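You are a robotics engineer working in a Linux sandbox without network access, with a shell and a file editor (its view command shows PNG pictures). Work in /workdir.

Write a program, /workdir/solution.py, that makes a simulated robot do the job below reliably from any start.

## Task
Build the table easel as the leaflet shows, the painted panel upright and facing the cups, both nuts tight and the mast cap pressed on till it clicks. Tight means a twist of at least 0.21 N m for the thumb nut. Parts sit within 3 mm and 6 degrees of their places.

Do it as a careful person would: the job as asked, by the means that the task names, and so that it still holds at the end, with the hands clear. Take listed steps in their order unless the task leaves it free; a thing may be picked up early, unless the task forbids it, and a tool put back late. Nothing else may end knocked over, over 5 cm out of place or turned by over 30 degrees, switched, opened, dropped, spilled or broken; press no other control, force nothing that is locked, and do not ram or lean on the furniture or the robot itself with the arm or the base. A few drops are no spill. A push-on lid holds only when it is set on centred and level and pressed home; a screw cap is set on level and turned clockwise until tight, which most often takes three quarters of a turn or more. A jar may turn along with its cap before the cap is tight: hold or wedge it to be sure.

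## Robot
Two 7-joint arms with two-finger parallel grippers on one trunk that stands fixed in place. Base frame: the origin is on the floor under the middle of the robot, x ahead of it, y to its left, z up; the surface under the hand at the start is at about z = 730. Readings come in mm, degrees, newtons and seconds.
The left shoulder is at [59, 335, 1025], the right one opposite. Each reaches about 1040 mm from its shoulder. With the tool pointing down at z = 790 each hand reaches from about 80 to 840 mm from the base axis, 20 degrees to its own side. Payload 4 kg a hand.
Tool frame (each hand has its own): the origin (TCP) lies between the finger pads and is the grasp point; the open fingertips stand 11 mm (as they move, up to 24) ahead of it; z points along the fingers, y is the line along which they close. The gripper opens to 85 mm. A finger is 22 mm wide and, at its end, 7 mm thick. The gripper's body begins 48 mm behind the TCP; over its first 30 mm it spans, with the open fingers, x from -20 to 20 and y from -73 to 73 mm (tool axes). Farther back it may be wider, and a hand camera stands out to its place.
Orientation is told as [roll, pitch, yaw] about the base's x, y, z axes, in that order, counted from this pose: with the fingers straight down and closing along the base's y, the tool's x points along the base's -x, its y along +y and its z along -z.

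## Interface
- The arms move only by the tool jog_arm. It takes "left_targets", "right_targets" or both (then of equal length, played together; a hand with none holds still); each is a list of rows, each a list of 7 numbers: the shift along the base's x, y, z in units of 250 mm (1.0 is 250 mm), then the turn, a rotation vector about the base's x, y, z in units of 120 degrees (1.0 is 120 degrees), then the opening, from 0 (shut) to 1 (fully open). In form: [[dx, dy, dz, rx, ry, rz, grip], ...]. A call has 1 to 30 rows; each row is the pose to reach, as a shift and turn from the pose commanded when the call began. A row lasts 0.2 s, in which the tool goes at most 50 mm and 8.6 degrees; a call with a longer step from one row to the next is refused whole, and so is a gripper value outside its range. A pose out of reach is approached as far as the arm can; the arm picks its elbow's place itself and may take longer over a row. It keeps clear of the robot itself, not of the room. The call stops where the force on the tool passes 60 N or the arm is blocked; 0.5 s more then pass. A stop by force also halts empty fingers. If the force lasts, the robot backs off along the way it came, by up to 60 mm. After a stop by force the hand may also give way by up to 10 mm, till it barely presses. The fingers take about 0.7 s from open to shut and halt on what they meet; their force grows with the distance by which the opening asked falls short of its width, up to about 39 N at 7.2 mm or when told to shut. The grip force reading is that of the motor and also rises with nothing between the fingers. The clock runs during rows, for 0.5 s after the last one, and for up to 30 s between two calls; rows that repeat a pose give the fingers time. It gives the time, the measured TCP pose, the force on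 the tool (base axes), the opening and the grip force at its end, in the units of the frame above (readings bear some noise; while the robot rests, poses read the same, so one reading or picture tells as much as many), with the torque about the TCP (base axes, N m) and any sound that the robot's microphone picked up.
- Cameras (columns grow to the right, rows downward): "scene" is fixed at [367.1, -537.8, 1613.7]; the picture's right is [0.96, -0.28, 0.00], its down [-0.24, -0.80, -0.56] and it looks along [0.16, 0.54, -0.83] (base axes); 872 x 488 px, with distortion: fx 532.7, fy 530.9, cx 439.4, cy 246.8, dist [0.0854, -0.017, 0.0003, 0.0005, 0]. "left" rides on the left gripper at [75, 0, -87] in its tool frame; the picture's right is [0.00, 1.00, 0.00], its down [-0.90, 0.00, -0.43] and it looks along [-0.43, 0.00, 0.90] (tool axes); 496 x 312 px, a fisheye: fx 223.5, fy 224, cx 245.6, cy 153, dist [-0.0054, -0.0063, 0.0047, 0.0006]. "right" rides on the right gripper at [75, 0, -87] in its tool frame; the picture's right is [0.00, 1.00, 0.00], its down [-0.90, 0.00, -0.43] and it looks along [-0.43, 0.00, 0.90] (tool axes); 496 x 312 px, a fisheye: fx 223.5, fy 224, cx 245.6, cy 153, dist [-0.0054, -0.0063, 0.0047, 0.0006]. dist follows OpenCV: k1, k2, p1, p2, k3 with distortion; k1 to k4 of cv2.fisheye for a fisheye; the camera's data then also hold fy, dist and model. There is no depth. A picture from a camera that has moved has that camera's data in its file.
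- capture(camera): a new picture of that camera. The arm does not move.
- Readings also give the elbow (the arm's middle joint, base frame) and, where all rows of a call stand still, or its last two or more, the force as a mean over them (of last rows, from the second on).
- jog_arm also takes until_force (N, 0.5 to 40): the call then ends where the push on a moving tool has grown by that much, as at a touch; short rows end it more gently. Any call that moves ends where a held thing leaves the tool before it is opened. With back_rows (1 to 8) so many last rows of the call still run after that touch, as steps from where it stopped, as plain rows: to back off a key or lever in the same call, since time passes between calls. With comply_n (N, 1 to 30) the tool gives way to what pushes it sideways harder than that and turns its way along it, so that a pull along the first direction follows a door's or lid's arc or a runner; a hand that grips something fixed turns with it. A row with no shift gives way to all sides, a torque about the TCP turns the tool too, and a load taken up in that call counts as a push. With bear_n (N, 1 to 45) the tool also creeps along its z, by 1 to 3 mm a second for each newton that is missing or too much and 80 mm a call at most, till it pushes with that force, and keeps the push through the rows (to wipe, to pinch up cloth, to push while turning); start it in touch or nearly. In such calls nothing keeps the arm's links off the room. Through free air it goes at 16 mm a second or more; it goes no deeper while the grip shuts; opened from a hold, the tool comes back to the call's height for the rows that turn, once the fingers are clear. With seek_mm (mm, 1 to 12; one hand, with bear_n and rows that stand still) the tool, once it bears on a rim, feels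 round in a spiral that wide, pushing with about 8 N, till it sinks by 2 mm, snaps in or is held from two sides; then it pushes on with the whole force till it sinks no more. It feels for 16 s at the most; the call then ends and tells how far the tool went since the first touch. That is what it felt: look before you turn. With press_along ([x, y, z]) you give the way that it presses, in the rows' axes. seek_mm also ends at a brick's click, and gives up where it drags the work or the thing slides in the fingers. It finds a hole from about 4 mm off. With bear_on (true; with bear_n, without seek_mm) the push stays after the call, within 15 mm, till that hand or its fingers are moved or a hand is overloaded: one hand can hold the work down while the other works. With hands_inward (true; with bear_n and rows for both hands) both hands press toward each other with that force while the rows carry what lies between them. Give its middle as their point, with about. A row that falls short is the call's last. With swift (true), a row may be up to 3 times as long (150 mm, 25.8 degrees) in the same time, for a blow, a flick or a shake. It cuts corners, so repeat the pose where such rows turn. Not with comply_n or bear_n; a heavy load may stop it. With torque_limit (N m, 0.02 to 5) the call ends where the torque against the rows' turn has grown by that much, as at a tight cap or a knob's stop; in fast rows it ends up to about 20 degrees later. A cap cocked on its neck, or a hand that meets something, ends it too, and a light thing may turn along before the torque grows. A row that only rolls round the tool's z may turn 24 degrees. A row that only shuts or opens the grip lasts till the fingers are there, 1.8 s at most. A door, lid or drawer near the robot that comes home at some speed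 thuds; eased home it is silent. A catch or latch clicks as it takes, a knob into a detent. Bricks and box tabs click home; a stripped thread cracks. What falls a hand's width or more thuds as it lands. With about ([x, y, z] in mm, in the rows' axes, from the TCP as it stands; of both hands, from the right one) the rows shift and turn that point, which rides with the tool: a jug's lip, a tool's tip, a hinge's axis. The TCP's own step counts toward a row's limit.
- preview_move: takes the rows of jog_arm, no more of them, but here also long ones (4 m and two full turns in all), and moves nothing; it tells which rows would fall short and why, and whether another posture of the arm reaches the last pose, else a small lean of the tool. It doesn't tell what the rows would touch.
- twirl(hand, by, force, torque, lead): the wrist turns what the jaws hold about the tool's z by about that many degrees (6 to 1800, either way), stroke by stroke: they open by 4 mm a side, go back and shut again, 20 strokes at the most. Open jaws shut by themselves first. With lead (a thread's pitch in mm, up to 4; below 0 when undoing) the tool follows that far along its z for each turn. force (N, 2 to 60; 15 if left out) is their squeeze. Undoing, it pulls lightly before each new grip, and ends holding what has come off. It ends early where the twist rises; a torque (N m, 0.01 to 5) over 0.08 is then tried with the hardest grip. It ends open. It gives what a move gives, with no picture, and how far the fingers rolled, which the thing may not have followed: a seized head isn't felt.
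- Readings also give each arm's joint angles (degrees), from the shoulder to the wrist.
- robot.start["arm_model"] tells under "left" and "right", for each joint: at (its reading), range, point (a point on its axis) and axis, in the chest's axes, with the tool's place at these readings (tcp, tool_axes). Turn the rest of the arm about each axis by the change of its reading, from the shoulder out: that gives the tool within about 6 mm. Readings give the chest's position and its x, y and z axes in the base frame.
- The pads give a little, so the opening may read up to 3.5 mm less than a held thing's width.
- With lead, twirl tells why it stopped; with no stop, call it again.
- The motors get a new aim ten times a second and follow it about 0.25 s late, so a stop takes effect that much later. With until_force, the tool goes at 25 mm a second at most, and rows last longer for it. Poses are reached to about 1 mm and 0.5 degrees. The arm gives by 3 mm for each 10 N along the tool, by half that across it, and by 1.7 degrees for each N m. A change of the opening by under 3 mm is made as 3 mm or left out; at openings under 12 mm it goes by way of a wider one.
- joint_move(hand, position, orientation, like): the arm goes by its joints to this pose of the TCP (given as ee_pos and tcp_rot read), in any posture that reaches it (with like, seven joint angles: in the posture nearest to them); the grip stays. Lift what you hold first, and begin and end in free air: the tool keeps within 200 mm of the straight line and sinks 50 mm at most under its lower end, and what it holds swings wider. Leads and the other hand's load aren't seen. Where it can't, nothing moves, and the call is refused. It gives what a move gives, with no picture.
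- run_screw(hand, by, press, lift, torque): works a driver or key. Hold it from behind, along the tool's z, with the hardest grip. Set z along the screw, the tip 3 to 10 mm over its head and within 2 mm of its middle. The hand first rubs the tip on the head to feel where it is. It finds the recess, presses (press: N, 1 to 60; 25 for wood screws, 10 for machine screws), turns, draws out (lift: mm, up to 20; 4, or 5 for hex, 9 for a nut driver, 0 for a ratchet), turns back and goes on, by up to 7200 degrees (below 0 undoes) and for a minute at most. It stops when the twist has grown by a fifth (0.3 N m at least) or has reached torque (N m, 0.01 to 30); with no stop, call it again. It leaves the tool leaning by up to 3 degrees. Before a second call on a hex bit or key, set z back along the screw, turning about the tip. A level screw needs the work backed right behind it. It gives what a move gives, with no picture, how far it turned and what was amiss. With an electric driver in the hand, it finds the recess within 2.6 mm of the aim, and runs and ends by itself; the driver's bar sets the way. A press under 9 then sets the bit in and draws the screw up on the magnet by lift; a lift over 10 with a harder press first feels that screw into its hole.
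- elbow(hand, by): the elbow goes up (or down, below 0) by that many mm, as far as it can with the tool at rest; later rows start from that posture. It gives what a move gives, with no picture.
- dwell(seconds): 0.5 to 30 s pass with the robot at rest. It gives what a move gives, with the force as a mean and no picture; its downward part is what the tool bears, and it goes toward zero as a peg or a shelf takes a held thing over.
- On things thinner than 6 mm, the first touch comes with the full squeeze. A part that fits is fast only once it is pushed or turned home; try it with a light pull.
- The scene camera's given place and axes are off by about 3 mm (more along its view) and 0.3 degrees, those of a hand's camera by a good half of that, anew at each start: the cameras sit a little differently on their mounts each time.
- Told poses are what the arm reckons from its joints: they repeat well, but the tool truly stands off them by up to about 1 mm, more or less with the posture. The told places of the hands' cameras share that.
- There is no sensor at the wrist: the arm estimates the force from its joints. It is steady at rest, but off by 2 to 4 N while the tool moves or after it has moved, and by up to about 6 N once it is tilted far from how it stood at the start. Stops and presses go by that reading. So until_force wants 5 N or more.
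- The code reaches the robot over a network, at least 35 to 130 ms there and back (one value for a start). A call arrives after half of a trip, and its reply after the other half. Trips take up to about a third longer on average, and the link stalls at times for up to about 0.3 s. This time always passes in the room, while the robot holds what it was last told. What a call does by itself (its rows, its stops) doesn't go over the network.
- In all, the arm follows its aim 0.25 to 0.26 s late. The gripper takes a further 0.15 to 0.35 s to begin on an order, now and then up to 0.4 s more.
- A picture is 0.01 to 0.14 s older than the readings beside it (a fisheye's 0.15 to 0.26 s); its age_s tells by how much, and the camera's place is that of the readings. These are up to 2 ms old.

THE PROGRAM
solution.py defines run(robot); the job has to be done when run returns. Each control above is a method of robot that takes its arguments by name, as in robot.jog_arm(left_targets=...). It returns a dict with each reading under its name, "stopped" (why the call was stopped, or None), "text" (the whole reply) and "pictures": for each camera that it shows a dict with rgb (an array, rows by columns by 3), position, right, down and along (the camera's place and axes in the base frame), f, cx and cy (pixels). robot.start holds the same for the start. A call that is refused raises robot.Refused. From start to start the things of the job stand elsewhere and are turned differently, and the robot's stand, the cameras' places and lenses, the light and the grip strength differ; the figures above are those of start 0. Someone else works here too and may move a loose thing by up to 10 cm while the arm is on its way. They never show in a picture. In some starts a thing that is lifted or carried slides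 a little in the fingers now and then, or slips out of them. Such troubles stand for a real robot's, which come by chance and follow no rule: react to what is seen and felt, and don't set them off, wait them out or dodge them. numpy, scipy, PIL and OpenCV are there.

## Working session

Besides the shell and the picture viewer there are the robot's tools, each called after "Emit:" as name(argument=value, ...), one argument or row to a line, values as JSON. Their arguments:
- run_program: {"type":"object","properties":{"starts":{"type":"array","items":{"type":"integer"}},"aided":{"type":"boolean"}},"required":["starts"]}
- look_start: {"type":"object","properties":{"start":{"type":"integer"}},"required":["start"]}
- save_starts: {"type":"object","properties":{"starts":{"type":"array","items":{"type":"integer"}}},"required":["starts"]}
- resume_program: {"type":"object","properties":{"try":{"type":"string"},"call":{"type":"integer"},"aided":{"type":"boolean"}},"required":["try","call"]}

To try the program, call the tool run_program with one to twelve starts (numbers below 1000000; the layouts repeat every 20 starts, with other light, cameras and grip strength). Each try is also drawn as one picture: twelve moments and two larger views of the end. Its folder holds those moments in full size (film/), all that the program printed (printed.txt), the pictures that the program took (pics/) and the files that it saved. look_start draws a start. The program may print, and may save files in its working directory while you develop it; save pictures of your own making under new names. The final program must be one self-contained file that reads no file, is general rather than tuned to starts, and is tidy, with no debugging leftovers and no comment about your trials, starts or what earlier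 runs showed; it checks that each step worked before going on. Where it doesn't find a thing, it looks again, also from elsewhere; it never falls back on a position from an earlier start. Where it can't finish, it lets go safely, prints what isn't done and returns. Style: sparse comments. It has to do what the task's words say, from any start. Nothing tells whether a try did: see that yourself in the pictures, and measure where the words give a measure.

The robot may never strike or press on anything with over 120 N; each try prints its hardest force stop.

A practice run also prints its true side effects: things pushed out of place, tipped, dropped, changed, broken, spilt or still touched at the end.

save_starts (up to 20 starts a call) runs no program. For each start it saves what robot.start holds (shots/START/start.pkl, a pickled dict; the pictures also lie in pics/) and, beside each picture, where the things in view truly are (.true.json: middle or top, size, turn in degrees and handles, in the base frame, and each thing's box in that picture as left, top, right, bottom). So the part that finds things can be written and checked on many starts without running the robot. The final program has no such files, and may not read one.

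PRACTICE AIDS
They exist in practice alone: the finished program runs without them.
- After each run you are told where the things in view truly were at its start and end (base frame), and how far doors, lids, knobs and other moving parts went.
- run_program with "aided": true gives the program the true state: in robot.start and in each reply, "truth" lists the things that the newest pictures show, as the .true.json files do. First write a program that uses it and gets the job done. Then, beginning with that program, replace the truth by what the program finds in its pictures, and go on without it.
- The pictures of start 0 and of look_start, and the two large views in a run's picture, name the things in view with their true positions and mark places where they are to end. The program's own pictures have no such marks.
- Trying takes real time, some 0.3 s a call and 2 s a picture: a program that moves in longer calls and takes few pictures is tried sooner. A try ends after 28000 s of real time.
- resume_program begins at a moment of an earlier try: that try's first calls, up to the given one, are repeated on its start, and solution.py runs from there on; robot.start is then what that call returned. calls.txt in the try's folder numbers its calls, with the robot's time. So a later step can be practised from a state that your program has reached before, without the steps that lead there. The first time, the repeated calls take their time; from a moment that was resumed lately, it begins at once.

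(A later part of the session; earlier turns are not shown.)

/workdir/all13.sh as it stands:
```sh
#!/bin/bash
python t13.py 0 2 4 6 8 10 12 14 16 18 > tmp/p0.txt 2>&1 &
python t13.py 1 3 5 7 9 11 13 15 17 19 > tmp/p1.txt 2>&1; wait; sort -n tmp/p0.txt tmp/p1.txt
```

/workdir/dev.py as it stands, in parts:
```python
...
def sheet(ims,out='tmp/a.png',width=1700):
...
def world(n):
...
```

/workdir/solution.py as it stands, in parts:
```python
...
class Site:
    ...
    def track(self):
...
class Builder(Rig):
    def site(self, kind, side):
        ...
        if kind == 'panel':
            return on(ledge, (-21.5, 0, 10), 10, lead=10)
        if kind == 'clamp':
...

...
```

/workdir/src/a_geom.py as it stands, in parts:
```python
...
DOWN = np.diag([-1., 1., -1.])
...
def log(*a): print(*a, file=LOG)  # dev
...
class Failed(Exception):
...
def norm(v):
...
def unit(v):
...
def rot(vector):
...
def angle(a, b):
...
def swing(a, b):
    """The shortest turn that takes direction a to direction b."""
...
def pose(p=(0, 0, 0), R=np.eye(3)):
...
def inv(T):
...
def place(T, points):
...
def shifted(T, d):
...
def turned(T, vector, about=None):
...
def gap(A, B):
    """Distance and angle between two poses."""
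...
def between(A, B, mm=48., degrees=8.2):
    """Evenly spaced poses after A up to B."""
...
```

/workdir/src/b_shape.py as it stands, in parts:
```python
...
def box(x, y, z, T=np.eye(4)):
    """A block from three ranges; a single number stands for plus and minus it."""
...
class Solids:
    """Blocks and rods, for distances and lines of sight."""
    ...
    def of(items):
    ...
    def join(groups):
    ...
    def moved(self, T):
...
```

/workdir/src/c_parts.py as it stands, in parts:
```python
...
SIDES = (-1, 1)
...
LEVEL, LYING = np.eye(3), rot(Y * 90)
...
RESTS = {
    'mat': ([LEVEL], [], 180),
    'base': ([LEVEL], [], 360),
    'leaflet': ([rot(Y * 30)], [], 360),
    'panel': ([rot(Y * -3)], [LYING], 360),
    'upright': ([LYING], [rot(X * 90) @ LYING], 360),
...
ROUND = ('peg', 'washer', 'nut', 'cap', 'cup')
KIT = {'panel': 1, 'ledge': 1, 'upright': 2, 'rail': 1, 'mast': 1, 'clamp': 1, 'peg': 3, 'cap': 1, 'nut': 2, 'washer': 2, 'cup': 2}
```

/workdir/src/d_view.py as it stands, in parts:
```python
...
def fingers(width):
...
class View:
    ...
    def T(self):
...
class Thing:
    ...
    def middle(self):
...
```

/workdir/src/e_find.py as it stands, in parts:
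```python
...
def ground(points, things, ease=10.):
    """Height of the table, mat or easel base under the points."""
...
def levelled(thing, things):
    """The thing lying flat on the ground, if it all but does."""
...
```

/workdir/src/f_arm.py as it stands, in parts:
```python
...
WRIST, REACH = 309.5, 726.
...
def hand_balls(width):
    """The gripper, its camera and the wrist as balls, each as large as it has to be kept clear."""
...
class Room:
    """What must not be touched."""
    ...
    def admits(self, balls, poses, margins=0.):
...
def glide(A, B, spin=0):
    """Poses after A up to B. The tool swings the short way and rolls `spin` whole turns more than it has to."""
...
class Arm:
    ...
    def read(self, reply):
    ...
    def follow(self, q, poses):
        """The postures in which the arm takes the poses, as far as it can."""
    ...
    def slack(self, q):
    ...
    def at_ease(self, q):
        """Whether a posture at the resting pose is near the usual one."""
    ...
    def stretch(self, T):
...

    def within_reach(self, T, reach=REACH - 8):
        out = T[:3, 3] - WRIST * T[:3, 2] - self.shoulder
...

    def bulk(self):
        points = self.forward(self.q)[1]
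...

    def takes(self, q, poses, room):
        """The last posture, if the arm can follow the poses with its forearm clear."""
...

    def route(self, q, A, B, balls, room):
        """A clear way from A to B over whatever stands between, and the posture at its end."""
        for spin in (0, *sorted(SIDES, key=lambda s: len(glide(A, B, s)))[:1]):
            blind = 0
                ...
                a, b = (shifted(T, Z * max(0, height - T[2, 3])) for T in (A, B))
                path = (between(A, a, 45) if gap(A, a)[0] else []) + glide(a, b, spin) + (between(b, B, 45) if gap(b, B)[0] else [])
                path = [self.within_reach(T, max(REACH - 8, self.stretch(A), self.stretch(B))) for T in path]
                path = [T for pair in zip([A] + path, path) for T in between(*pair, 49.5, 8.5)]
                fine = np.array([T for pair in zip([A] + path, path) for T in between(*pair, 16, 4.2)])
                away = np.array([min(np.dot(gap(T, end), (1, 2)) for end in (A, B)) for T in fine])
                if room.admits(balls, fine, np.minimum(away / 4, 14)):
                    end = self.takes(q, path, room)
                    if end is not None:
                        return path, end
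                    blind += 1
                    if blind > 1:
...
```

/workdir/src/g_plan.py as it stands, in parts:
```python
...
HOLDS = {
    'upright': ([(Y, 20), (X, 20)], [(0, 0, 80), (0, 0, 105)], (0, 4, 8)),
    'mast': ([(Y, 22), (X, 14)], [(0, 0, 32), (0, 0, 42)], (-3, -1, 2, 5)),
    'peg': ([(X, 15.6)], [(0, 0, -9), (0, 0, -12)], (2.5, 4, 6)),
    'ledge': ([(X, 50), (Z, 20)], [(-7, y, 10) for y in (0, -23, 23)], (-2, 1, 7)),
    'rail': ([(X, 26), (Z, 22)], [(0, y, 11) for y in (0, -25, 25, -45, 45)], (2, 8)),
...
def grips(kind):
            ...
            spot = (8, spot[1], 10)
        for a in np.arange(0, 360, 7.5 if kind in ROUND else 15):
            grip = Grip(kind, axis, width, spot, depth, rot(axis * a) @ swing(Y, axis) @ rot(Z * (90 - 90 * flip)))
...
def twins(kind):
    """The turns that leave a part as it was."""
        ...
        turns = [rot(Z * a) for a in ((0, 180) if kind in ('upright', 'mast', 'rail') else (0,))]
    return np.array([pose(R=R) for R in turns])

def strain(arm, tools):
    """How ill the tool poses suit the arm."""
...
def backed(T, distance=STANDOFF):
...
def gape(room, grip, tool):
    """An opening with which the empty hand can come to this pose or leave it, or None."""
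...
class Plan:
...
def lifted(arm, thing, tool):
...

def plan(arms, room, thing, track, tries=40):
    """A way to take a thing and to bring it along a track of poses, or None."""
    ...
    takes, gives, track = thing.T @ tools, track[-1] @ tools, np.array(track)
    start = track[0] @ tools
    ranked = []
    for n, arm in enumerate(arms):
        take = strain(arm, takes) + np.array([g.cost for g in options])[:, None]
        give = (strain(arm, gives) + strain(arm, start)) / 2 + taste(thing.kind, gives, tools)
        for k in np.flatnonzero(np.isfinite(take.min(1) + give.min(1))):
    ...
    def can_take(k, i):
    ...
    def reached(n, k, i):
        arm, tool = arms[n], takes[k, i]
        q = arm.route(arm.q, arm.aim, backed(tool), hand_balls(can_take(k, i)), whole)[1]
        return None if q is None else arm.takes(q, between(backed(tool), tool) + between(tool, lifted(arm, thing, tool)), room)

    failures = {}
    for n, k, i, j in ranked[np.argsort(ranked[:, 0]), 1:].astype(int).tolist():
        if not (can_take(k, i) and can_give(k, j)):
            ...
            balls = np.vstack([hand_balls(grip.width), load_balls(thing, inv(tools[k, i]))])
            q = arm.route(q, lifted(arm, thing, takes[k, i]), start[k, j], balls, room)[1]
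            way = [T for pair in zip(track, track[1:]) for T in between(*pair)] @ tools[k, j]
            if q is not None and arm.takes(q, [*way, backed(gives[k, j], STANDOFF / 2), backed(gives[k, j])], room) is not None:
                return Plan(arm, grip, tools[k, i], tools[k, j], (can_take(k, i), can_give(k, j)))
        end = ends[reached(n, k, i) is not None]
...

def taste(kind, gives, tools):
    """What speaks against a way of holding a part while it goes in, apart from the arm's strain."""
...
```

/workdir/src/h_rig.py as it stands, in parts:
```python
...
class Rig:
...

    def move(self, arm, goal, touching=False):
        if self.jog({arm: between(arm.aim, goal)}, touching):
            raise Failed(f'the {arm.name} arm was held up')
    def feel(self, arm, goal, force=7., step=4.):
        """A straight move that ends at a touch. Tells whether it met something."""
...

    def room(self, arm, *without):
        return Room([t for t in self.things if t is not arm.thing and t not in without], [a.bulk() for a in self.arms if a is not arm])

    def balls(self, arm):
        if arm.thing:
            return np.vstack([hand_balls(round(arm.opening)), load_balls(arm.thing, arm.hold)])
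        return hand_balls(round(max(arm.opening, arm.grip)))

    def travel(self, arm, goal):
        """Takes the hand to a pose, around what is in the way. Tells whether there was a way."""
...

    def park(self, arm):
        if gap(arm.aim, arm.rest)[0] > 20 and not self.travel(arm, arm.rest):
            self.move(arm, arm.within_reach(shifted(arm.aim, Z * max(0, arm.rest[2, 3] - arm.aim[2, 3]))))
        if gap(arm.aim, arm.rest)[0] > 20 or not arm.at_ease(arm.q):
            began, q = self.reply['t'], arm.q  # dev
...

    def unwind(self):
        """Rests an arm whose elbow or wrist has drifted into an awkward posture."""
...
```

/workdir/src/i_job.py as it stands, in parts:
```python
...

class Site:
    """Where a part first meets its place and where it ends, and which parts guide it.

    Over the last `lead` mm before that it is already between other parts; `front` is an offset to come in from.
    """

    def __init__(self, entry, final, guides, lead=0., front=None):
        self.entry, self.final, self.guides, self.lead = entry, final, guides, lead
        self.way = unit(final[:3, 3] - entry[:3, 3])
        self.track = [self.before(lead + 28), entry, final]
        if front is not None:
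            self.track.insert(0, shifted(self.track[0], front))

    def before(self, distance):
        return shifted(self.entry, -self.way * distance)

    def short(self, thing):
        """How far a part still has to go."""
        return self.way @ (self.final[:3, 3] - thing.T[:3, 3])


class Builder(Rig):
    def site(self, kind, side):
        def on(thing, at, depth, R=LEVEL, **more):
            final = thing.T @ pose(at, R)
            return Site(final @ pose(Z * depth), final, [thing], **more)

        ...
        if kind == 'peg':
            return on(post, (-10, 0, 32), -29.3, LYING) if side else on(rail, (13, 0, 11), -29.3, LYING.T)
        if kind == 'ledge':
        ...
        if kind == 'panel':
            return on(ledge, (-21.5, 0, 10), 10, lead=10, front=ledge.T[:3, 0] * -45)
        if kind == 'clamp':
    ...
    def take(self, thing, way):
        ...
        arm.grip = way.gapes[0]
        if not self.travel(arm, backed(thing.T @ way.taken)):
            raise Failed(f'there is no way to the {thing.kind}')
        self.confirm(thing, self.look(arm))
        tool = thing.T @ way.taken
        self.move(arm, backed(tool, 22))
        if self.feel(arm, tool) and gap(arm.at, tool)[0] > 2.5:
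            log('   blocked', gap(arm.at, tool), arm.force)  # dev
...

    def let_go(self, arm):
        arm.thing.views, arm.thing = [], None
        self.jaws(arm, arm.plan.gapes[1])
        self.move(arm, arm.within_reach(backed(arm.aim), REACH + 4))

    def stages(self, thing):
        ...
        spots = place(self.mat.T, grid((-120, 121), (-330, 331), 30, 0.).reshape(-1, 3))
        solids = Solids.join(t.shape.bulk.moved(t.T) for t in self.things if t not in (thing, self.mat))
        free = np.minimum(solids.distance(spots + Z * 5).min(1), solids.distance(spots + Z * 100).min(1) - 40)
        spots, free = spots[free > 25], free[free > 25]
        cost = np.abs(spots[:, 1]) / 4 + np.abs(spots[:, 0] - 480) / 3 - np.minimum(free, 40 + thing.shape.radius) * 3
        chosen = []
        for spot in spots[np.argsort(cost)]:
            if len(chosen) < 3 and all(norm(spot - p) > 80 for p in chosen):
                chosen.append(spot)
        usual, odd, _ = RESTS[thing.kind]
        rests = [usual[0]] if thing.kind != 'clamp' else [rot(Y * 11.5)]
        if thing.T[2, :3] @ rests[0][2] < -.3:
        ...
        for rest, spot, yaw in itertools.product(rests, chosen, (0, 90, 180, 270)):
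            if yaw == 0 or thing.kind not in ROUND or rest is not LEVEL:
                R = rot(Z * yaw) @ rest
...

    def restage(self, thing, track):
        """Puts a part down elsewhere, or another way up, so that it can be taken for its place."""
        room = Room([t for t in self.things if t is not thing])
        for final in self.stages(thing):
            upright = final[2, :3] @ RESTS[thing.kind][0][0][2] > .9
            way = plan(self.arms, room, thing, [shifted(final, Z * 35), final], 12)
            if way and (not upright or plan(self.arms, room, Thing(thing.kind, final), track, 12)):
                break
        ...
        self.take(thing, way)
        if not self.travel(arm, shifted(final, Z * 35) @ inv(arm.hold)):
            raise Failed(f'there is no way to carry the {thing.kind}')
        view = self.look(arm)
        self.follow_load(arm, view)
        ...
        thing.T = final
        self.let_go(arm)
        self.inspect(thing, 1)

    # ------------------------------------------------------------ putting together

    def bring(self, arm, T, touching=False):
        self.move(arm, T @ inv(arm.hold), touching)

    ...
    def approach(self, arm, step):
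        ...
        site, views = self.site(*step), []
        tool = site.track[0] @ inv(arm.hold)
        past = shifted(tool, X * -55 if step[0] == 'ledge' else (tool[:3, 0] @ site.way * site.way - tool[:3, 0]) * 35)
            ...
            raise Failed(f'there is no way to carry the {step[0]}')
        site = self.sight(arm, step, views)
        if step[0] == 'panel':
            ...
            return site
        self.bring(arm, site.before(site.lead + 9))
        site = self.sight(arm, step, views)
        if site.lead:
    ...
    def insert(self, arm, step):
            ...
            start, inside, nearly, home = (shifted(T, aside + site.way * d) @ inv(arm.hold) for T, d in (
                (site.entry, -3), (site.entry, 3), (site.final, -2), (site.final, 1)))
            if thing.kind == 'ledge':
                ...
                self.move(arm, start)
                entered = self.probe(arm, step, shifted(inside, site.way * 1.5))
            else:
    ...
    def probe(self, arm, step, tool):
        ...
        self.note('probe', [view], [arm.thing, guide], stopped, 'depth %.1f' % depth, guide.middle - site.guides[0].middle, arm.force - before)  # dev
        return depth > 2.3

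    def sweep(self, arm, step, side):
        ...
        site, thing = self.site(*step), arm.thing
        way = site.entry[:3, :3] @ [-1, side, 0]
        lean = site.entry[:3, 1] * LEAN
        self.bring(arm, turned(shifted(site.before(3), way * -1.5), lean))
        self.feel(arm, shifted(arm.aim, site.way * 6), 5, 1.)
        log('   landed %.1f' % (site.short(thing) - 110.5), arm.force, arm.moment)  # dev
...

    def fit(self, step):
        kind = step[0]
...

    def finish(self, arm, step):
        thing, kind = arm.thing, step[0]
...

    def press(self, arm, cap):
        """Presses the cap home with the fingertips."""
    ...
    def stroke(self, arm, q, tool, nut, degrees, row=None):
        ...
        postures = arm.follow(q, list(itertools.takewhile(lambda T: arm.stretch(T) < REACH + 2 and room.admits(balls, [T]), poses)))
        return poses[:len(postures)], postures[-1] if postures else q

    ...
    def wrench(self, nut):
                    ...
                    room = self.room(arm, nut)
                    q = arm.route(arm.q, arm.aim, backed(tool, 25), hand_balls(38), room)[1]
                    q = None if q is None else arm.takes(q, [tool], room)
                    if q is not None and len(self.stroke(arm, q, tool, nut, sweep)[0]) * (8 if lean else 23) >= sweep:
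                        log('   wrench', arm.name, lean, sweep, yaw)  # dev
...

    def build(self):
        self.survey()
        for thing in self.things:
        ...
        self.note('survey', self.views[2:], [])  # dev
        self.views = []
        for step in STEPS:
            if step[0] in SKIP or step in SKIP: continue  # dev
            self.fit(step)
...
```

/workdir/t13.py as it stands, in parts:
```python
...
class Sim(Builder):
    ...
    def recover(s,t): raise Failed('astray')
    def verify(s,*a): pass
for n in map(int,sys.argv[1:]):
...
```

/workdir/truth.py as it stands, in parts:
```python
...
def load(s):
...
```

View /workdir/tmp/a.png

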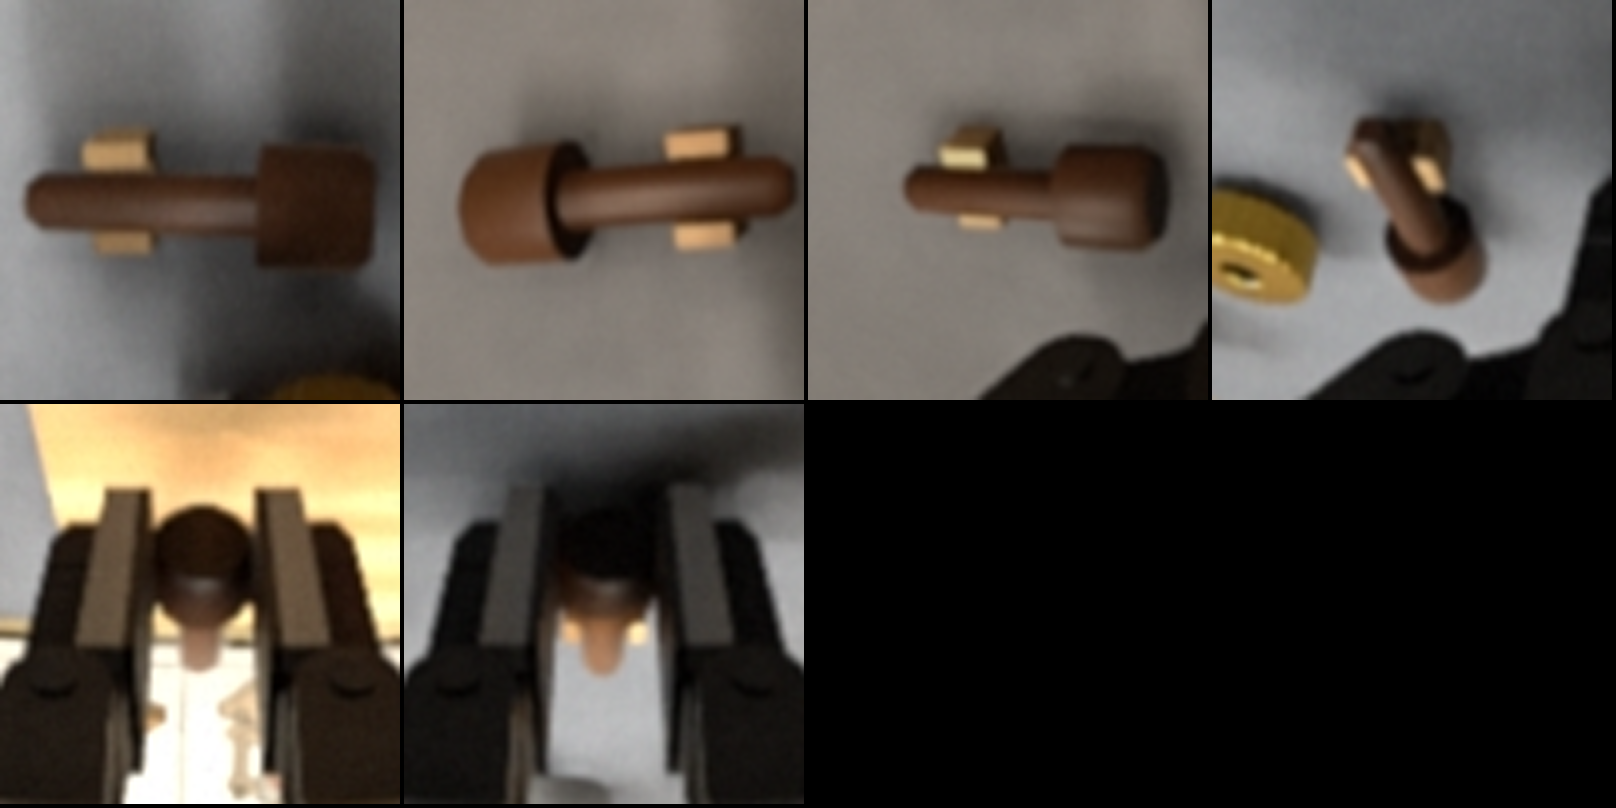

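```bash
cd /workdir && cat > ed.py <<'E'
def P(f): return '/workdir/src/'+[n for n in __import__('os').listdir('/workdir/src') if n.startswith(f)][0]
def sub(f,a,b,n=1):
    f=P(f); s=open(f).read(); assert s.count(a)>=1,(f,a); open(f,'w').write(s.replace(a,b) if n==0 else s.replace(a,b,n))
def cut(f,a,b,new):
    f=P(f); s=open(f).read(); i=s.index(a); j=s.index(b,i+1); open(f,'w').write(s[:i]+new+s[j:])
E
python - <<'E'
from ed import *
cut('i','class Site:','class Builder','''class Site:
    """Where a part first meets its place (entry), where it is let go (handed), where it ends, and what guides it.

    Over the last `lead` mm before its entry it is already between other parts.
    """

    def __init__(self, kind, entry, final, guides, lead=0., rest=0.):
        self.kind, self.entry, self.final, self.guides, self.lead = kind, entry, final, guides, lead
        self.way = unit(final[:3, 3] - entry[:3, 3])
        self.handed = shifted(final, -self.way * rest)
        self.track = [self.before(lead + (12 if rest else 22)), self.before(3), self.before(-5), self.handed]
        if kind == 'panel':
            self.track.insert(0, shifted(self.track[0], entry[:3, 0] * -45))

    def before(self, distance):
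        # The ledge comes over the studs leaning toward the robot, which spares the arm's reach.
        lean = np.interp(distance, (-5, -2, 3, 25), (0, LEAN, LEAN, 12)) * (self.kind == 'ledge')
        return turned(shifted(self.entry, -self.way * distance), self.entry[:3, 1] * -lean)

    def short(self, thing):
        """How far a held part still has to go."""
        return self.way @ (self.handed[:3, 3] - thing.T[:3, 3])


''')
s=open(P('i')).read().replace('return Site(','return Site(kind, '); open(P('i'),'w').write(s)
sub('i',", lead=10, front=ledge.T[:3, 0] * -45)",", lead=10)")
sub('i',"on(rail, (13, 0, 11), -29.3, LYING.T)","on(rail, (13, 0, 11), -29.3, LYING.T, rest=14)")
sub('i',"(site.final, -2), (site.final, 1)))","(site.handed, -2), (site.handed, 1)))")
sub('i',"shifted(inside, site.way * 1.5))","shifted(inside, site.way * 4))")
sub('i',"return depth > 2.3","return depth > 4")
sub('i','''        way = site.entry[:3, :3] @ [-1, side, 0]
        lean = site.entry[:3, 1] * LEAN
        self.bring(arm, turned(shifted(site.before(3), way * -1.5), lean))
''','''        way = site.entry[:3, :3] @ [1, side, 0]
        self.bring(arm, shifted(site.before(3), way * -1.5))
''')
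sub('i',"        self.let_go(arm)\n        thing.T = self.site(*step).final\n","        self.let_go(arm, self.shove if step == ('peg', 0) else None)\n        thing.T = self.site(*step).final\n")
sub('i','''    def let_go(self, arm):
        arm.thing.views, arm.thing = [], None
        self.jaws(arm, arm.plan.gapes[1])
''','''    def let_go(self, arm, then=None):
        thing, arm.thing = arm.thing, None
        thing.views = []
        self.jaws(arm, arm.plan.gapes[1])
        if then:
            then(arm, thing)
''')
sub('i','    def press(self, arm, cap):','''    def shove(self, arm, peg):
        """Pushes the started rear peg home with the side of the shut fingers."""
        site, room = self.site('peg', 0), Room([peg])
        back = next(d for d in np.arange(0, 40, .5) if room.admits(hand_balls(3), [shifted(arm.aim, -site.way * d)], .5))
        touch = shifted(arm.aim, -site.way * back)
        self.move(arm, shifted(touch, -site.way * 3))
        self.jaws(arm, 3)
        stopped = self.feel(arm, shifted(touch, site.way * (site.way @ (site.final[:3, 3] - peg.T[:3, 3]) + 1)), 6, 2)
        log('   shoved', back, stopped, gap(touch, arm.at), arm.force)  # dev
        self.move(arm, shifted(arm.aim, -site.way * 4))

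    def press(self, arm, cap):''')
cut('i','        chosen = []\n','        usual, odd, _ = RESTS[thing.kind]\n        rests','''        chosen = []
        for spot in spots[np.argsort(cost)]:
            if len(chosen) < 7 and all(norm(spot - p) > 70 for p in chosen):
                chosen.append(spot)
        chosen.insert(2, np.r_[thing.middle[:2], ground(thing.middle, self.things)])
''')
sub('i',"        room = Room([t for t in self.things if t is not thing])\n        for final in self.stages(thing):","        room = Room([t for t in self.things if t is not thing])\n        for final in self.stages(thing) if thing.kind != 'panel' else ():")
sub('g',"[(-7, y, 10) for y in (0, -23, 23)], (-2, 1, 7)),","[(-7, y, 10) for y in (0, -11, 11, -23, 23)], (-2, 1, 7)),")
sub('g',"7.5 if kind in ROUND else 15","7.5 if kind in (*ROUND, 'ledge') else 15")
sub('g',"    return np.array([pose(R=R) for R in turns])","    flips = [np.eye(4)] + [pose(Z * 22, rot(Y * 180))] * (kind == 'rail')\n    return np.array([pose(R=R) @ flip for R in turns for flip in flips])")
sub('g',"    start = track[0] @ tools\n","    start = track[0] @ tools\n")
sub('g',"        give = (strain(arm, gives) + strain(arm, start)) / 2 + taste","        give = np.mean([strain(arm, T @ tools) for T in track], 0) + taste")
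sub('f',"                path = [T for pair in zip([A] + path, path) for T in between(*pair, 49.5, 8.5)]","                path = [T for pair in zip([A] + path, path) for T in between(*pair, 49.5, 8.5)]")
sub('f',"path = (between(A, a, 45) if gap(A, a)[0] else []) + glide(a, b, spin) + (between(b, B, 45) if gap(b, B)[0] else [])","path = (between(A, a, 45) + [a]) * (a[2, 3] > A[2, 3]) + glide(a, b, spin) + ([b] + between(b, B, 45)) * (b[2, 3] > B[2, 3])")
sub('f',"np.minimum(away / 4, 14)","np.minimum(away / 4, 11)")
s=open(P('f')).read().replace("* (a[2, 3] > A[2, 3])","* bool(gap(A, a)[0])").replace("* (b[2, 3] > B[2, 3])","* bool(gap(b, B)[0])"); open(P('f'),'w').write(s)
E
time ./all13.sh
```

```text
0 [50.  0.] t669 p78 u3 cpu8 HIT:cap
1 [0. 0.] t649 p80 u2 cpu11
2 [  0. 100.] t730 p83 u2 cpu17 R:upright R:upright SHORT SHORT SHORT SHORT SHORT SHORT SHORT SHORT SHORT SHORT SHORT SHORT SHORT SHORT SHORT SHORT SHORT SHORT SHORT SHORT FAIL:mast0(the mast does not go in) FAIL:cup-1(there is no way to take ) FAIL:cup1(there is no way to take )
3 [-50. 100.] t656 p83 u1 cpu10 R:upright
4 [-100. -100.] t594 p79 u4 cpu10 R:peg SHORT FAIL:nut-1(the right arm was held u) HIT:cap
5 [-50.   0.] t645 p83 u1 cpu9 R:upright HIT:cap
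6 [-50.   0.] t663 p82 u1 cpu10 R:upright HIT:cap
7 [50. 50.] t778 p81 u2 cpu6 w7/160
8 [-50. -50.] t665 p80 u3 cpu8
9 [ 50. 100.] t526 p69 u1 cpu8 SHORT FAIL:peg-1(the left arm was held up) SHORT FAIL:nut1(the left arm was held up) HIT:cap FAIL:cup-1(there is no way to take )
10 [-100.  100.] t663 p81 u2 cpu14 FAIL:upright1(there is no way to take ) R:rail
11 [-50. -50.] t672 p80 u5 cpu9 HIT:cap
12 [-50.   0.] t668 p81 u2 cpu10 R:upright
13 [50. 50.] t680 p78 u2 cpu7 w7/160 SHORT FAIL:nut1(the left arm was held up)
14 [100. -50.] t814 p76 u1 cpu44 R:upright FAIL:ledge0(there is no way to take ) w7/120 w7/120 FAIL:peg0(there is no way to take ) HIT:cap
15 [0. 0.] t738 p89 u2 cpu8 R:upright SHORT SHORT SHORT SHORT SHORT SHORT SHORT SHORT SHORT SHORT SHORT SHORT SHORT SHORT SHORT SHORT SHORT SHORT SHORT SHORT FAIL:upright-1(the upright does not go ) HIT:cap
16 [100.  50.] t855 p81 u3 cpu7 w14/90 R:mast HIT:cap
17 [50. 50.] t814 p78 u3 cpu4 w7/160 HIT:cap
18 [ 0. 50.] t588 p79 u1 cpu13 R:upright R:upright SHORT FAIL:peg-1(the left arm was held up) SHORT FAIL:nut1(the left arm was held up) HIT:cap
19 [-50. 100.] t666 p82 u3 cpu9 R:upright HIT:cap
real	2m27.050s
user	3m53.759s
sys	0m0.323s
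```

```bash
cd /workdir && python - <<'E'
from ed import *
sub('f','''    def route(self, q, A, B, balls, room):
        """A clear way from A to B over whatever stands between, and the posture at its end."""
''','''    def route(self, q, A, B, balls, room, then=()):
        """A clear way from A to B over whatever stands between, and the last posture once it has gone on through `then`."""
        onward = [T for pair in zip([B, *then], then) for T in between(*pair)]
''')
sub('f','''                    end = self.takes(q, path, room)
''','''                    end = self.takes(q, path, room)
                    if end is not None and onward:
                        end = self.takes(end, onward, room)
''')
cut('g','        q = arm.route(arm.q, arm.aim, backed(tool)','\n    failures = {}','''        return arm.route(arm.q, arm.aim, backed(tool), hand_balls(can_take(k, i)), whole, [tool, lifted(arm, thing, tool)])[1]
''')
cut('g','            q = arm.route(q, lifted','                return Plan','''            then = [*track[1:] @ tools[k, j], withdrawn(arm, gives[k, j])]
            if arm.route(q, lifted(arm, thing, takes[k, i]), start[k, j], balls, room, then)[0]:
''')
sub('g','def plan(arms','''def withdrawn(arm, tool):
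    return arm.within_reach(backed(tool), REACH + 4)


def plan(arms''')
s=open(P('i')).read().replace("arm.within_reach(backed(arm.aim), REACH + 4)","withdrawn(arm, arm.aim)"); open(P('i'),'w').write(s)
cut('h','    def travel(self','        said =','''    def travel(self, arm, goal, then=()):
        """Takes the hand to a pose, around what is in the way, if it can go on from there. Tells whether it went."""
        room, balls = self.room(arm), self.balls(arm)
        path, q = arm.route(arm.q, arm.aim, goal, balls, room, then)
        for y, yaw in itertools.product((200, 420), (60, 200)):
            if path is None:
                middle = pose([460, y * arm.side, 1100], rot(Z * yaw * arm.side) @ DOWN)
                first, q = arm.route(arm.q, arm.aim, middle, balls, room)
                more, q = arm.route(q, middle, goal, balls, room, then) if first else (None, None)
                path = more and first + more
        if path is None:
            return False
        q = arm.follow(arm.q, path)[-1]  # dev
''')
sub('i','''        if not self.travel(arm, backed(thing.T @ way.taken)):
            raise Failed(f'there is no way to the {thing.kind}')
''','''        tool = thing.T @ way.taken
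        self.reach(arm, backed(tool), [tool, lifted(arm, thing, tool)])
''')
sub('h','    def unwind(self):','''    def reach(self, arm, goal, then=()):
        if not self.travel(arm, goal, then):
            self.park(arm, True)
            if not self.travel(arm, goal, then) and not self.travel(arm, goal):
                raise Failed(f'the {arm.name} arm found no way')

    def unwind(self):''')
sub('h',"    def park(self, arm):","    def park(self, arm, afresh=False):")
sub('h',"        if gap(arm.aim, arm.rest)[0] > 20 or not arm.at_ease(arm.q):","        if afresh or gap(arm.aim, arm.rest)[0] > 20 or not arm.at_ease(arm.q):")
sub('i','''        if not self.travel(arm, shifted(final, Z * 35) @ inv(arm.hold)):
            raise Failed(f'there is no way to carry the {thing.kind}')
''','''        self.reach(arm, shifted(final, Z * 35) @ inv(arm.hold), [final @ inv(arm.hold)])
''')
cut('i','        tool = site.track[0] @ inv(arm.hold)','        site = self.sight(arm, step, views)','''        tool, *then = site.track @ inv(arm.hold)
        past = shifted(tool, X * -55 if step[0] == 'ledge' else (tool[:3, 0] @ site.way * site.way - tool[:3, 0]) * 35)
        clear = self.room(arm).admits(self.balls(arm), [past] + between(past, tool, 10), 3)
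        if step[0] in ('peg', 'panel') or not clear or arm.stretch(past) > REACH or not self.travel(arm, past, [tool, *then]):
            self.reach(arm, tool, then)
''')
sub('i',"        self.bring(arm, site.before(site.lead + 9))\n","        self.jog({arm: between(arm.aim, site.track[0] @ inv(arm.hold)) + [site.before(site.lead + 9) @ inv(arm.hold)]})\n")
sub('i',"        self.jog({arm: between(arm.aim, site.track[0] @ inv(arm.hold)) + [site.before(site.lead + 9) @ inv(arm.hold)]})\n","        self.move(arm, site.track[0] @ inv(arm.hold), site.before(site.lead + 9) @ inv(arm.hold))\n")
sub('h','''    def move(self, arm, goal, touching=False):
        if self.jog({arm: between(arm.aim, goal)}, touching):''','''    def move(self, arm, *goals, touching=False):
        if self.jog({arm: [T for pair in zip([arm.aim, *goals], goals) for T in between(*pair)]}, touching):''')
sub('i',"self.move(arm, T @ inv(arm.hold), touching)","self.move(arm, T @ inv(arm.hold), touching=touching)")
sub('i',"                    q = arm.route(arm.q, arm.aim, backed(tool, 25), hand_balls(38), room)[1]\n                    q = None if q is None else arm.takes(q, [tool], room)\n","                    q = arm.route(arm.q, arm.aim, backed(tool, 25), hand_balls(38), room, [tool])[1]\n")
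E
sed -i "s/    def verify(s,\*a): pass/    def verify(s,*a): pass\n    def press(s,*a): pass/" t13.py
for n in 2 9 10; do python t13.py $n | grep -v "^plan" | uniq | cut -c1-200; done
```

```text
restage upright left w20 [ 0.  0. 80.] c6.0 (z[-0.  0. -1.] x[-1. -0.  0.] s495) (z[-0. -0. -1.] x[-1. -0.  0.] s514) (34, 34)
   unwound left [ 22.  32.  82.  78. 148. -96.  -5.] [-44.  20. -29.  75.  10.  87. 136.] 10.2s (0.0, 0.0)
restage upright left w20 [ 0.  0. 80.] c6.0 (z[-0.  0. -1.] x[-1. -0.  0.] s499) (z[-0. -0. -1.] x[-1. -0.  0.] s368) (34, 34)
   unwound left [  21.   46.  104.   78.  -47.  108. -171.] [-44.  20. -29.  75.  10.  87. 136.] 16.3s (0.0, 0.0)
   wrench left 0 300 140
   unwound left [ 13.  23.  58.  77. -19.  90. 163.] [-44.  20. -29.  75.  10.  87. 136.] 5.4s (0.0, 0.0)
   shoved 16.5 False (13.999999999998632, 0.0) [0. 0. 0.]
FAIL ('cup', -1) there is no way to take the cup
FAIL ('cup', 1) there is no way to take the cup
2 [  0. 100.] t641 p76 u3 cpu21 FAIL:cup-1(there is no way to take ) FAIL:cup1(there is no way to take )
SHORT 1 5 [ 50.  82.  33. 139. -37. -99. 131.] [ 589.62  244.77 1100.  ] 250.38722743910412
FAIL ('peg', -1) the left arm was held up
   wrench left 0 300 160
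SHORT 1 2 [ -1.  62.  22.  25. -44. 113. -56.] [ 658.7   275.31 1019.22] 730.0000000000001
FAIL ('nut', 1) the left arm was held up
   unwound left [ -5.  18.  28.  77.  -8.  87. 152.] [-44.  20. -29.  75.  10.  87. 136.] 3.8s (0.0, 0.0)
   shoved 14.0 False (13.99999999999856, 1.2074182697257333e-06) [0. 0. 0.]
HIT [ 658.49  155.44 1009.43]
FAIL ('cup', -1) there is no way to take the cup
9 [ 50. 100.] t517 p68 u1 cpu12 SHORT FAIL:peg-1(the left arm was held up) SHORT FAIL:nut1(the left arm was held up) HIT:cap FAIL:cup-1(there is no way to take )
   unwound left [  1.  19.  37.  77. -11.  88. 155.] [-44.  20. -29.  75.  10.  87. 136.] 4.3s (0.0, 0.0)
FAIL ('upright', 1) there is no way to take the upright
restage rail left w26 [ 0.  0. 11.] c5.3 (z[-0.  0. -1.] x[-1. -0.  0.] s405) (z[ 0.  0. -1.] x[-0. -1. -0.] s512) (40, 40)
   wrench left 0 300 140
   wrench left 0 300 160
   unwound left [ 10.  21.  52.  77. -17.  89. 161.] [-44.  20. -29.  75.  10.  87. 136.] 5.1s (0.0, 0.0)
   shoved 17.0 False (13.999999999998572, 1.2074182697257333e-06) [0. 0. 0.]
10 [-100.  100.] t655 p80 u2 cpu18 FAIL:upright1(there is no way to take )
```

```bash
cd /workdir && python - <<'E'
from ed import *
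sub('g',"[(0, 0, 80), (0, 0, 105)], (0, 4, 8)),","[(0, 0, 80), (0, 0, 105), (0, 0, 128)], (0, 4, 8)),")
sub('g',"7.5 if kind in (*ROUND, 'ledge') else 15","15 if kind in ('rail', 'clamp', 'panel') else 7.5")
cut('f','    def within_reach','    def bulk','''    def within_reach(self, T, far=REACH - 8, near=280.):
        """The pose, shifted on the level till the wrist is neither too far from the shoulder nor too near."""
        out = T[:3, 3] - WRIST * T[:3, 2] - self.shoulder
        level = np.clip(norm(out[:2]), *np.sqrt(np.maximum(np.square([near, far]) - out[2] ** 2, 0)))
        return shifted(T, unit(out * [1, 1, 0]) * (level - norm(out[:2])))

''')
sub('f',"self.within_reach(T, max(REACH - 8, self.stretch(A), self.stretch(B)))","self.within_reach(T, max(REACH - 8, *ends), min(300, *ends))")
sub('f',"        for spin in (0,","        ends = self.stretch(A), self.stretch(B)\n        for spin in (0,")
sub('g',"    return arm.within_reach(backed(tool), REACH + 4)","    return arm.within_reach(backed(tool), REACH + 4, 262)")
sub('i',"        self.move(arm, withdrawn(arm, arm.aim))","        self.jog({arm: between(arm.aim, withdrawn(arm, arm.aim))})",0)
sub('i',"        return poses[:len(postures)], postures[-1] if postures else q","        postures = list(itertools.takewhile(lambda p: arm.slack(p) > min(7, arm.slack(q) - .5), postures))\n        return poses[:len(postures)], postures[-1] if postures else q")
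sub('h',"            self.move(arm, arm.within_reach(shifted(arm.aim, Z * max(0, arm.rest[2, 3] - arm.aim[2, 3]))))\n","""            high = np.r_[arm.aim[:2, 3], max(arm.aim[2, 3], arm.rest[2, 3])]
            if not any(self.travel(arm, arm.within_reach(pose(high, R @ arm.aim[:3, :3]))) for R in (swing(arm.aim[:3, 2], -Z), LEVEL)):
                self.jog({arm: between(arm.aim, arm.within_reach(pose(high, arm.aim[:3, :3])))})
""")
sub('i',"    def build(self):\n","""    def prepare(self):
        \"\"\"Moves the parts that would be out of reach behind the finished easel.\"\"\"
        frame = Solids.of([box((-38, 27), 114, (0, 186)), box((-38, 14), 20, (186, 246))]).moved(self.base.T)
        fixed = [t for t in self.things if t.kind not in KIT]
        for thing in [t for t in self.things if t.kind in KIT and place(inv(self.base.T), t.middle)[0] > 0 and t.kind != 'panel']:
            if not takeable(self.arms, Room(fixed, [frame]), thing) and takeable(self.arms, self.room(None, thing), thing):
                self.persist(lambda: self.restage(self.examined(thing)), lambda: thing)

    def build(self):
""")
sub('i',"        self.views = []\n        for step in STEPS:","        self.views = []\n        self.prepare()\n        for step in STEPS:")
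cut('i','    def fit(self, step):','    def finish(','''    def examined(self, thing):
        if not thing.checked and thing.kind != 'panel' and (thing.kind in ('nut', 'cap', 'cup') or not levelled(thing, self.things)):
            self.inspect(thing, 1 if thing.T[2, 2] > .98 else 2)
        thing.checked = True
        return thing

    def persist(self, action, choose):
        """Repeats an action till it tells that it is done, and finds the chosen part again if it goes astray."""
        for _ in range(8):
            thing = choose()
            try:
                self.unwind()
                if action(self.examined(thing)):
                    return
            except Astray:
                for arm in self.arms:
                    if arm.thing:
                        arm.thing, thing.fallen = None, True
                self.recover(thing)
                thing.checked = False
        raise Failed(f'the {thing.kind} could not be put in place')

    def fit(self, step):
        def choose():
            final, things = self.site(*step).final, self.loose(step[0])
            if not things:
                raise Failed(f'no {step[0]} was found')
            return min(things, key=lambda t: norm(t.middle - final[:3, 3]) - 100 * (t.T[:3, 2] @ final[:3, 2]))

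        def attempt(thing):
            track = self.site(*step).track
            way = plan(self.arms, self.room(None, thing), thing, track)
            if not way:
                self.restage(thing, track)
                return False
            log('plan', step, describe(way, thing.T, track[-1]))  # dev
            self.take(thing, way)
            self.heard = ''
            self.insert(way.arm, step)
            self.finish(way.arm, step)
            return True

        self.persist(attempt, choose)

''')
sub('i',"self.persist(lambda: self.restage(self.examined(thing)), lambda: thing)","self.persist(self.restage, lambda: thing)")
sub('i',"    def restage(self, thing, track):","    def restage(self, thing, track=None):")
sub('i',"        room = Room([t for t in self.things if t is not thing])\n        for final in","        room = self.room(None, thing)\n        for final in")
sub('i',"if way and (not upright or plan(","if way and (not upright or not track or plan(")
sub('i',"        self.inspect(thing, 1)\n\n","        self.inspect(thing, 1)\n        return True\n\n")
cut('h','    def room(self','    def balls','''    def room(self, arm, *without):
        """What an arm has to keep clear of. For no arm in particular, the other one does not count."""
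        things = [t for t in self.things if t not in without and not (arm and t is arm.thing)]
        return Room(things, [a.bulk() for a in self.arms if arm and a is not arm])

''')
sub('g','def taste(','''def takeable(arms, room, thing):
    tools = [(grip, thing.T @ twin @ grip.T) for grip in grips(thing.kind) for twin in twins(thing.kind)]
    costs = np.min([strain(arm, np.array([T for _, T in tools])) for arm in arms], 0)
    return any(gape(room, *tools[k]) and room.admits(hand_balls(tools[k][0].width), [shifted(tools[k][1], Z * 30)], 12)
               for k in np.argsort(costs)[:np.sum(costs < 14)])


def taste(''')
sub('i',"        cost = np.abs(spots[:, 1]) / 4","        cost = np.abs(spots[:, 1]) / 4")
sub('i',"        solids = Solids.join(t.shape.bulk.moved(t.T) for t in self.things if t not in (thing, self.mat))","        spots = spots[place(inv(self.base.T), spots)[:, 0] < 0]\n        solids = Solids.join(t.shape.bulk.moved(t.T) for t in self.things if t not in (thing, self.mat))")
sub('i',"        chosen.insert(2, np.r_[thing.middle[:2], ground(thing.middle, self.things)])\n","        if thing.kind not in ROUND:\n            chosen.insert(2, np.r_[thing.middle[:2], ground(thing.middle, self.things)])\n")
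E
time ./all13.sh
```

```text
0 [50.  0.] t658 p77 u3 cpu8 HIT:cap
1 [0. 0.] t642 p79 u2 cpu12
2 [  0. 100.] t616 p73 u3 cpu18 SHORT R:upright FAIL:cup-1(there is no way to take ) FAIL:cup1(there is no way to take )
3 [-50. 100.] t674 p82 u3 cpu11 R:upright
4 [-100. -100.] t686 p80 u4 cpu11 R:peg HIT:cap
5 [-50.   0.] t654 p82 u2 cpu10 R:upright HIT:cap
6 [-50.   0.] t652 p81 u1 cpu11 R:upright HIT:cap
7 [50. 50.] t776 p80 u2 cpu6 w7/160
8 [-50. -50.] t670 p79 u3 cpu8
9 [ 50. 100.] t648 p77 u1 cpu10 R:upright SHORT HIT:cap FAIL:cup-1(there is no way to take )
10 [-100.  100.] t639 p80 u2 cpu18 FAIL:upright1(there is no way to take ) R:rail
11 [-50. -50.] t659 p79 u4 cpu8 HIT:cap
12 [-50.   0.] t660 p80 u2 cpu12 R:upright
13 [50. 50.] t776 p79 u2 cpu8 w7/160
14 [100. -50.] t805 p75 u1 cpu42 R:upright FAIL:ledge0(there is no way to take ) w7/120 w7/120 FAIL:peg0(there is no way to take ) HIT:cap
15 [0. 0.] t643 p79 u4 cpu8 HIT:cap
16 [100.  50.] t852 p80 u2 cpu8 w14/90 R:mast HIT:cap
17 [50. 50.] t815 p77 u3 cpu5 w7/160 HIT:cap
18 [ 0. 50.] t702 p84 u2 cpu17 R:upright R:upright SHORT HIT:cap
19 [-50. 100.] t676 p84 u3 cpu12 R:upright R:upright HIT:cap
real	2m38.591s
user	4m13.712s
sys	0m0.290s
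```

```bash
cd /workdir && cat > t14.py <<'E'
from dev import *
for n in (2,8,9):
  V,T,O=world(n); print(n,O,[(t.kind,t.middle.round(),round(angle(t.T[:3,2],Z))) for t in T if t.kind in('cup','leaflet','panel','base')], [t.T[:3,[0,3]].T for t in T if t.kind=='leaflet'])
ims=[]
for n in (2,9,10):
  ims.append(cv2.imread(glob.glob('shots/%d/pics/*scene.png'%n)[0])[:,250:820,::-1])
sheet(ims,width=1800)
E
python t14.py; python t13.py 18 | grep -B2 -A1 SHORT | cut -c1-200
```

```text
2 [  0. 100.   0.] [('base', array([576., 154., 755.]), 0), ('leaflet', array([852., 157., 858.]), 30), ('panel', array([ 649., -145.,  818.]), 4), ('cup', array([ 444., -241.,  758.]), 0), ('cup', array([746., 254., 749.]), 91)] [array([[  0.86,  -0.04,  -0.5 ],
       [777.96, 160.89, 730.51]])]
8 [-50. -50.   0.] [('base', array([526.,   5., 755.]), 0), ('leaflet', array([766., 108., 858.]), 30), ('panel', array([ 599., -295.,  818.]), 4), ('cup', array([ 530., -286.,  759.]), 1), ('cup', array([642.,   8., 759.]), 2)] [array([[  0.87,   0.03,  -0.5 ],
       [692.41, 105.46, 730.53]])]
9 [ 50. 100.   0.] [('base', array([626., 155., 754.]), 0), ('leaflet', array([881., 103., 858.]), 30), ('panel', array([ 699., -146.,  818.]), 4), ('cup', array([ 618., -316.,  748.]), 87), ('cup', array([781.,  41., 752.]), 68)] [array([[  0.87,  -0.02,  -0.5 ],
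       [807.67, 105.02, 730.53]])]
   wrench left 0 300 160
plan ('nut', 1) left w27.2 [0.  0.  8.5] c13.7 (z[ 0.7  0.1 -0.7] x[-0.8  0.1 -0.7] s499) (z[-0.2 -0.2 -1. ] x[-0.7 -0.7  0.3] s664) (41.2, 41.2)
SHORT 1 2 [  2.  60. -50.  36.  37. 109. 166.] [ 626.96  190.13 1024.03] 729.9999999999999
   wrench left 0 300 140
--
plan ('cup', -1) right w38 [ 0.  0. 18.] c7.1 (z[ 0.2  0.1 -1. ] x[-0.9 -0.3 -0.3] s611) (z[ 0.2  0.1 -1. ] x[-0.8 -0.5 -0.3] s543) (52, 52)
plan ('cup', 1) right w38 [ 0.  0. 18.] c7.1 (z[ 0.2  0.2 -1. ] x[-0.5 -0.8 -0.3] s284) (z[ 0.2  0.2 -1. ] x[-0.7 -0.7 -0.3] s590) (52, 52)
18 [ 0. 50.] t702 p84 u2 cpu19 SHORT HIT:cap
```

View /workdir/tmp/a.png

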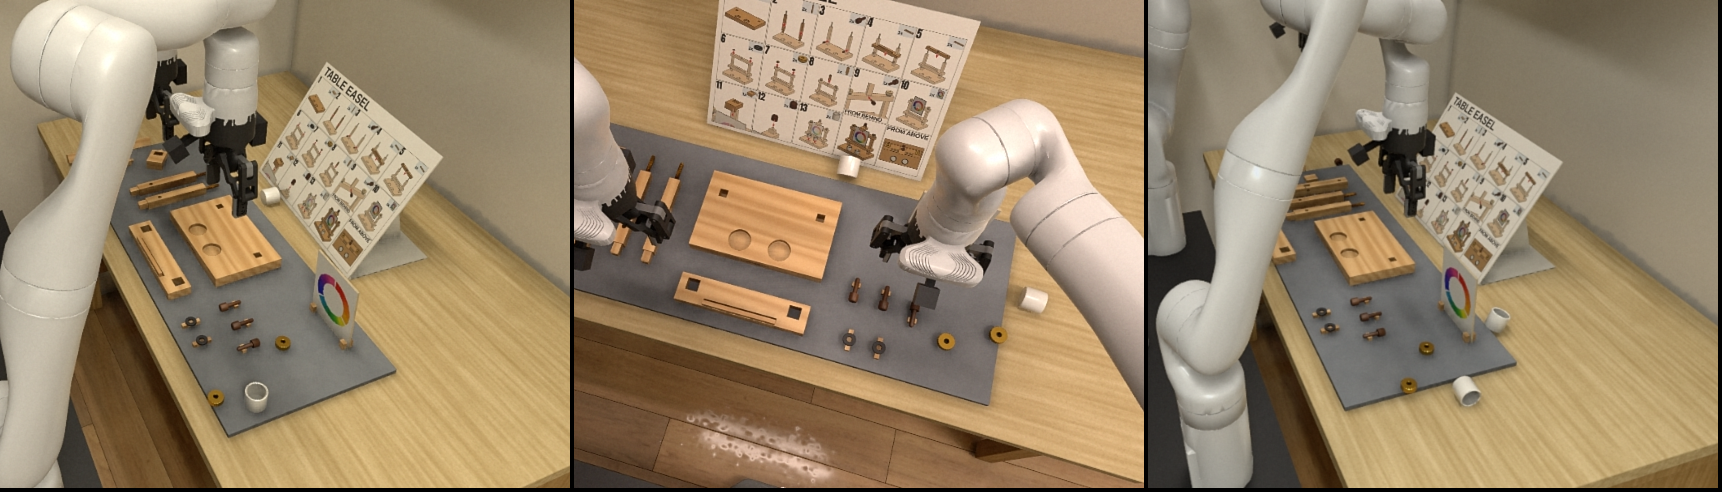

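```bash
cd /workdir && python - <<'E'
from ed import *
cut('i','        usual, odd, _ = RESTS[thing.kind]\n        rests','            if yaw == 0 or thing.kind','''        rests = [RESTS[thing.kind][0][0] if thing.kind != 'clamp' else rot(Y * 11.5)]
        if thing.T[2, :3] @ rests[0][2] < .6:
            rests += [LYING] if thing.kind in ROUND else [rot((X if thing.kind == 'clamp' else Y) * s * 90) for s in SIDES]
        for rest, spot, yaw in itertools.product(rests, chosen, (0, 90, 180, 270)):
''')
sub('i',"            upright = final[2, :3] @ RESTS[thing.kind][0][0][2] > .9\n","            upright = final[2, :3] @ RESTS[thing.kind][0][0][2] > .9\n")
E
cat > t14.py <<'E'
from dev import *
class R: pass
for n in (2,9):
  V,T,O=world(n); r=R(); r.start=pickle.load(open('shots/%d/start.pkl'%n,'rb')); b=Builder(r); b.things=T; b.mat=T[0]; b.base=T[1]
  thing=max(b.loose('cup'),key=lambda t:t.middle[0]); room=b.room(None,thing); print(thing.T[:3,2],thing.middle)
  res=[]
  for g in grips('cup'):
    for tw in twins('cup'):
        G=thing.T@tw@g.T; s=min(strain(a,G) for a in b.arms)
        if s<99 and gape(room,g,G): res.append((round(float(s),1),g.spot[2],round(g.T[2,2],2),G[:3,2].round(2),G[:3,0].round(2),round(g.cost),room.admits(hand_balls(38),[shifted(G,Z*30)],12)))
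  res.sort(key=lambda r:r[0]); print(len(res))
  for x in res[:5]: print('  ',*x)
E
python t14.py
```

```text
[-1.    0.07 -0.01] [745.81 254.43 748.84]
139
   -1.3 18.0 -0.13 [ 0.13 -0.1  -0.99] [-0.99  0.06 -0.14] 8 True
   -1.3 18.0 -0.13 [ 0.13 -0.1  -0.99] [-0.99  0.06 -0.14] 8 True
   -1.3 25.0 -0.13 [ 0.13 -0.1  -0.99] [-0.99  0.06 -0.14] 9 True
   -1.3 25.0 -0.13 [ 0.13 -0.1  -0.99] [-0.99  0.06 -0.14] 9 True
   -1.2 18.0 -0.13 [ 0.15  0.16 -0.98] [-0.99  0.09 -0.14] 8 True
[0.93 0.02 0.37] [781.38  40.65 751.88]
140
   0.3 18.0 0.0 [ 0.37 -0.03 -0.93] [-0.93 -0.02 -0.37] 8 True
   0.3 18.0 0.0 [ 0.37 -0.03 -0.93] [-0.93 -0.02 -0.37] 8 True
   0.5 25.0 0.0 [ 0.37 -0.03 -0.93] [-0.93 -0.02 -0.37] 9 True
   0.5 25.0 0.0 [ 0.37 -0.03 -0.93] [-0.93 -0.02 -0.37] 9 True
   0.6 18.0 -0.13 [ 0.24 -0.29 -0.93] [-0.97  0.02 -0.25] 8 True
```

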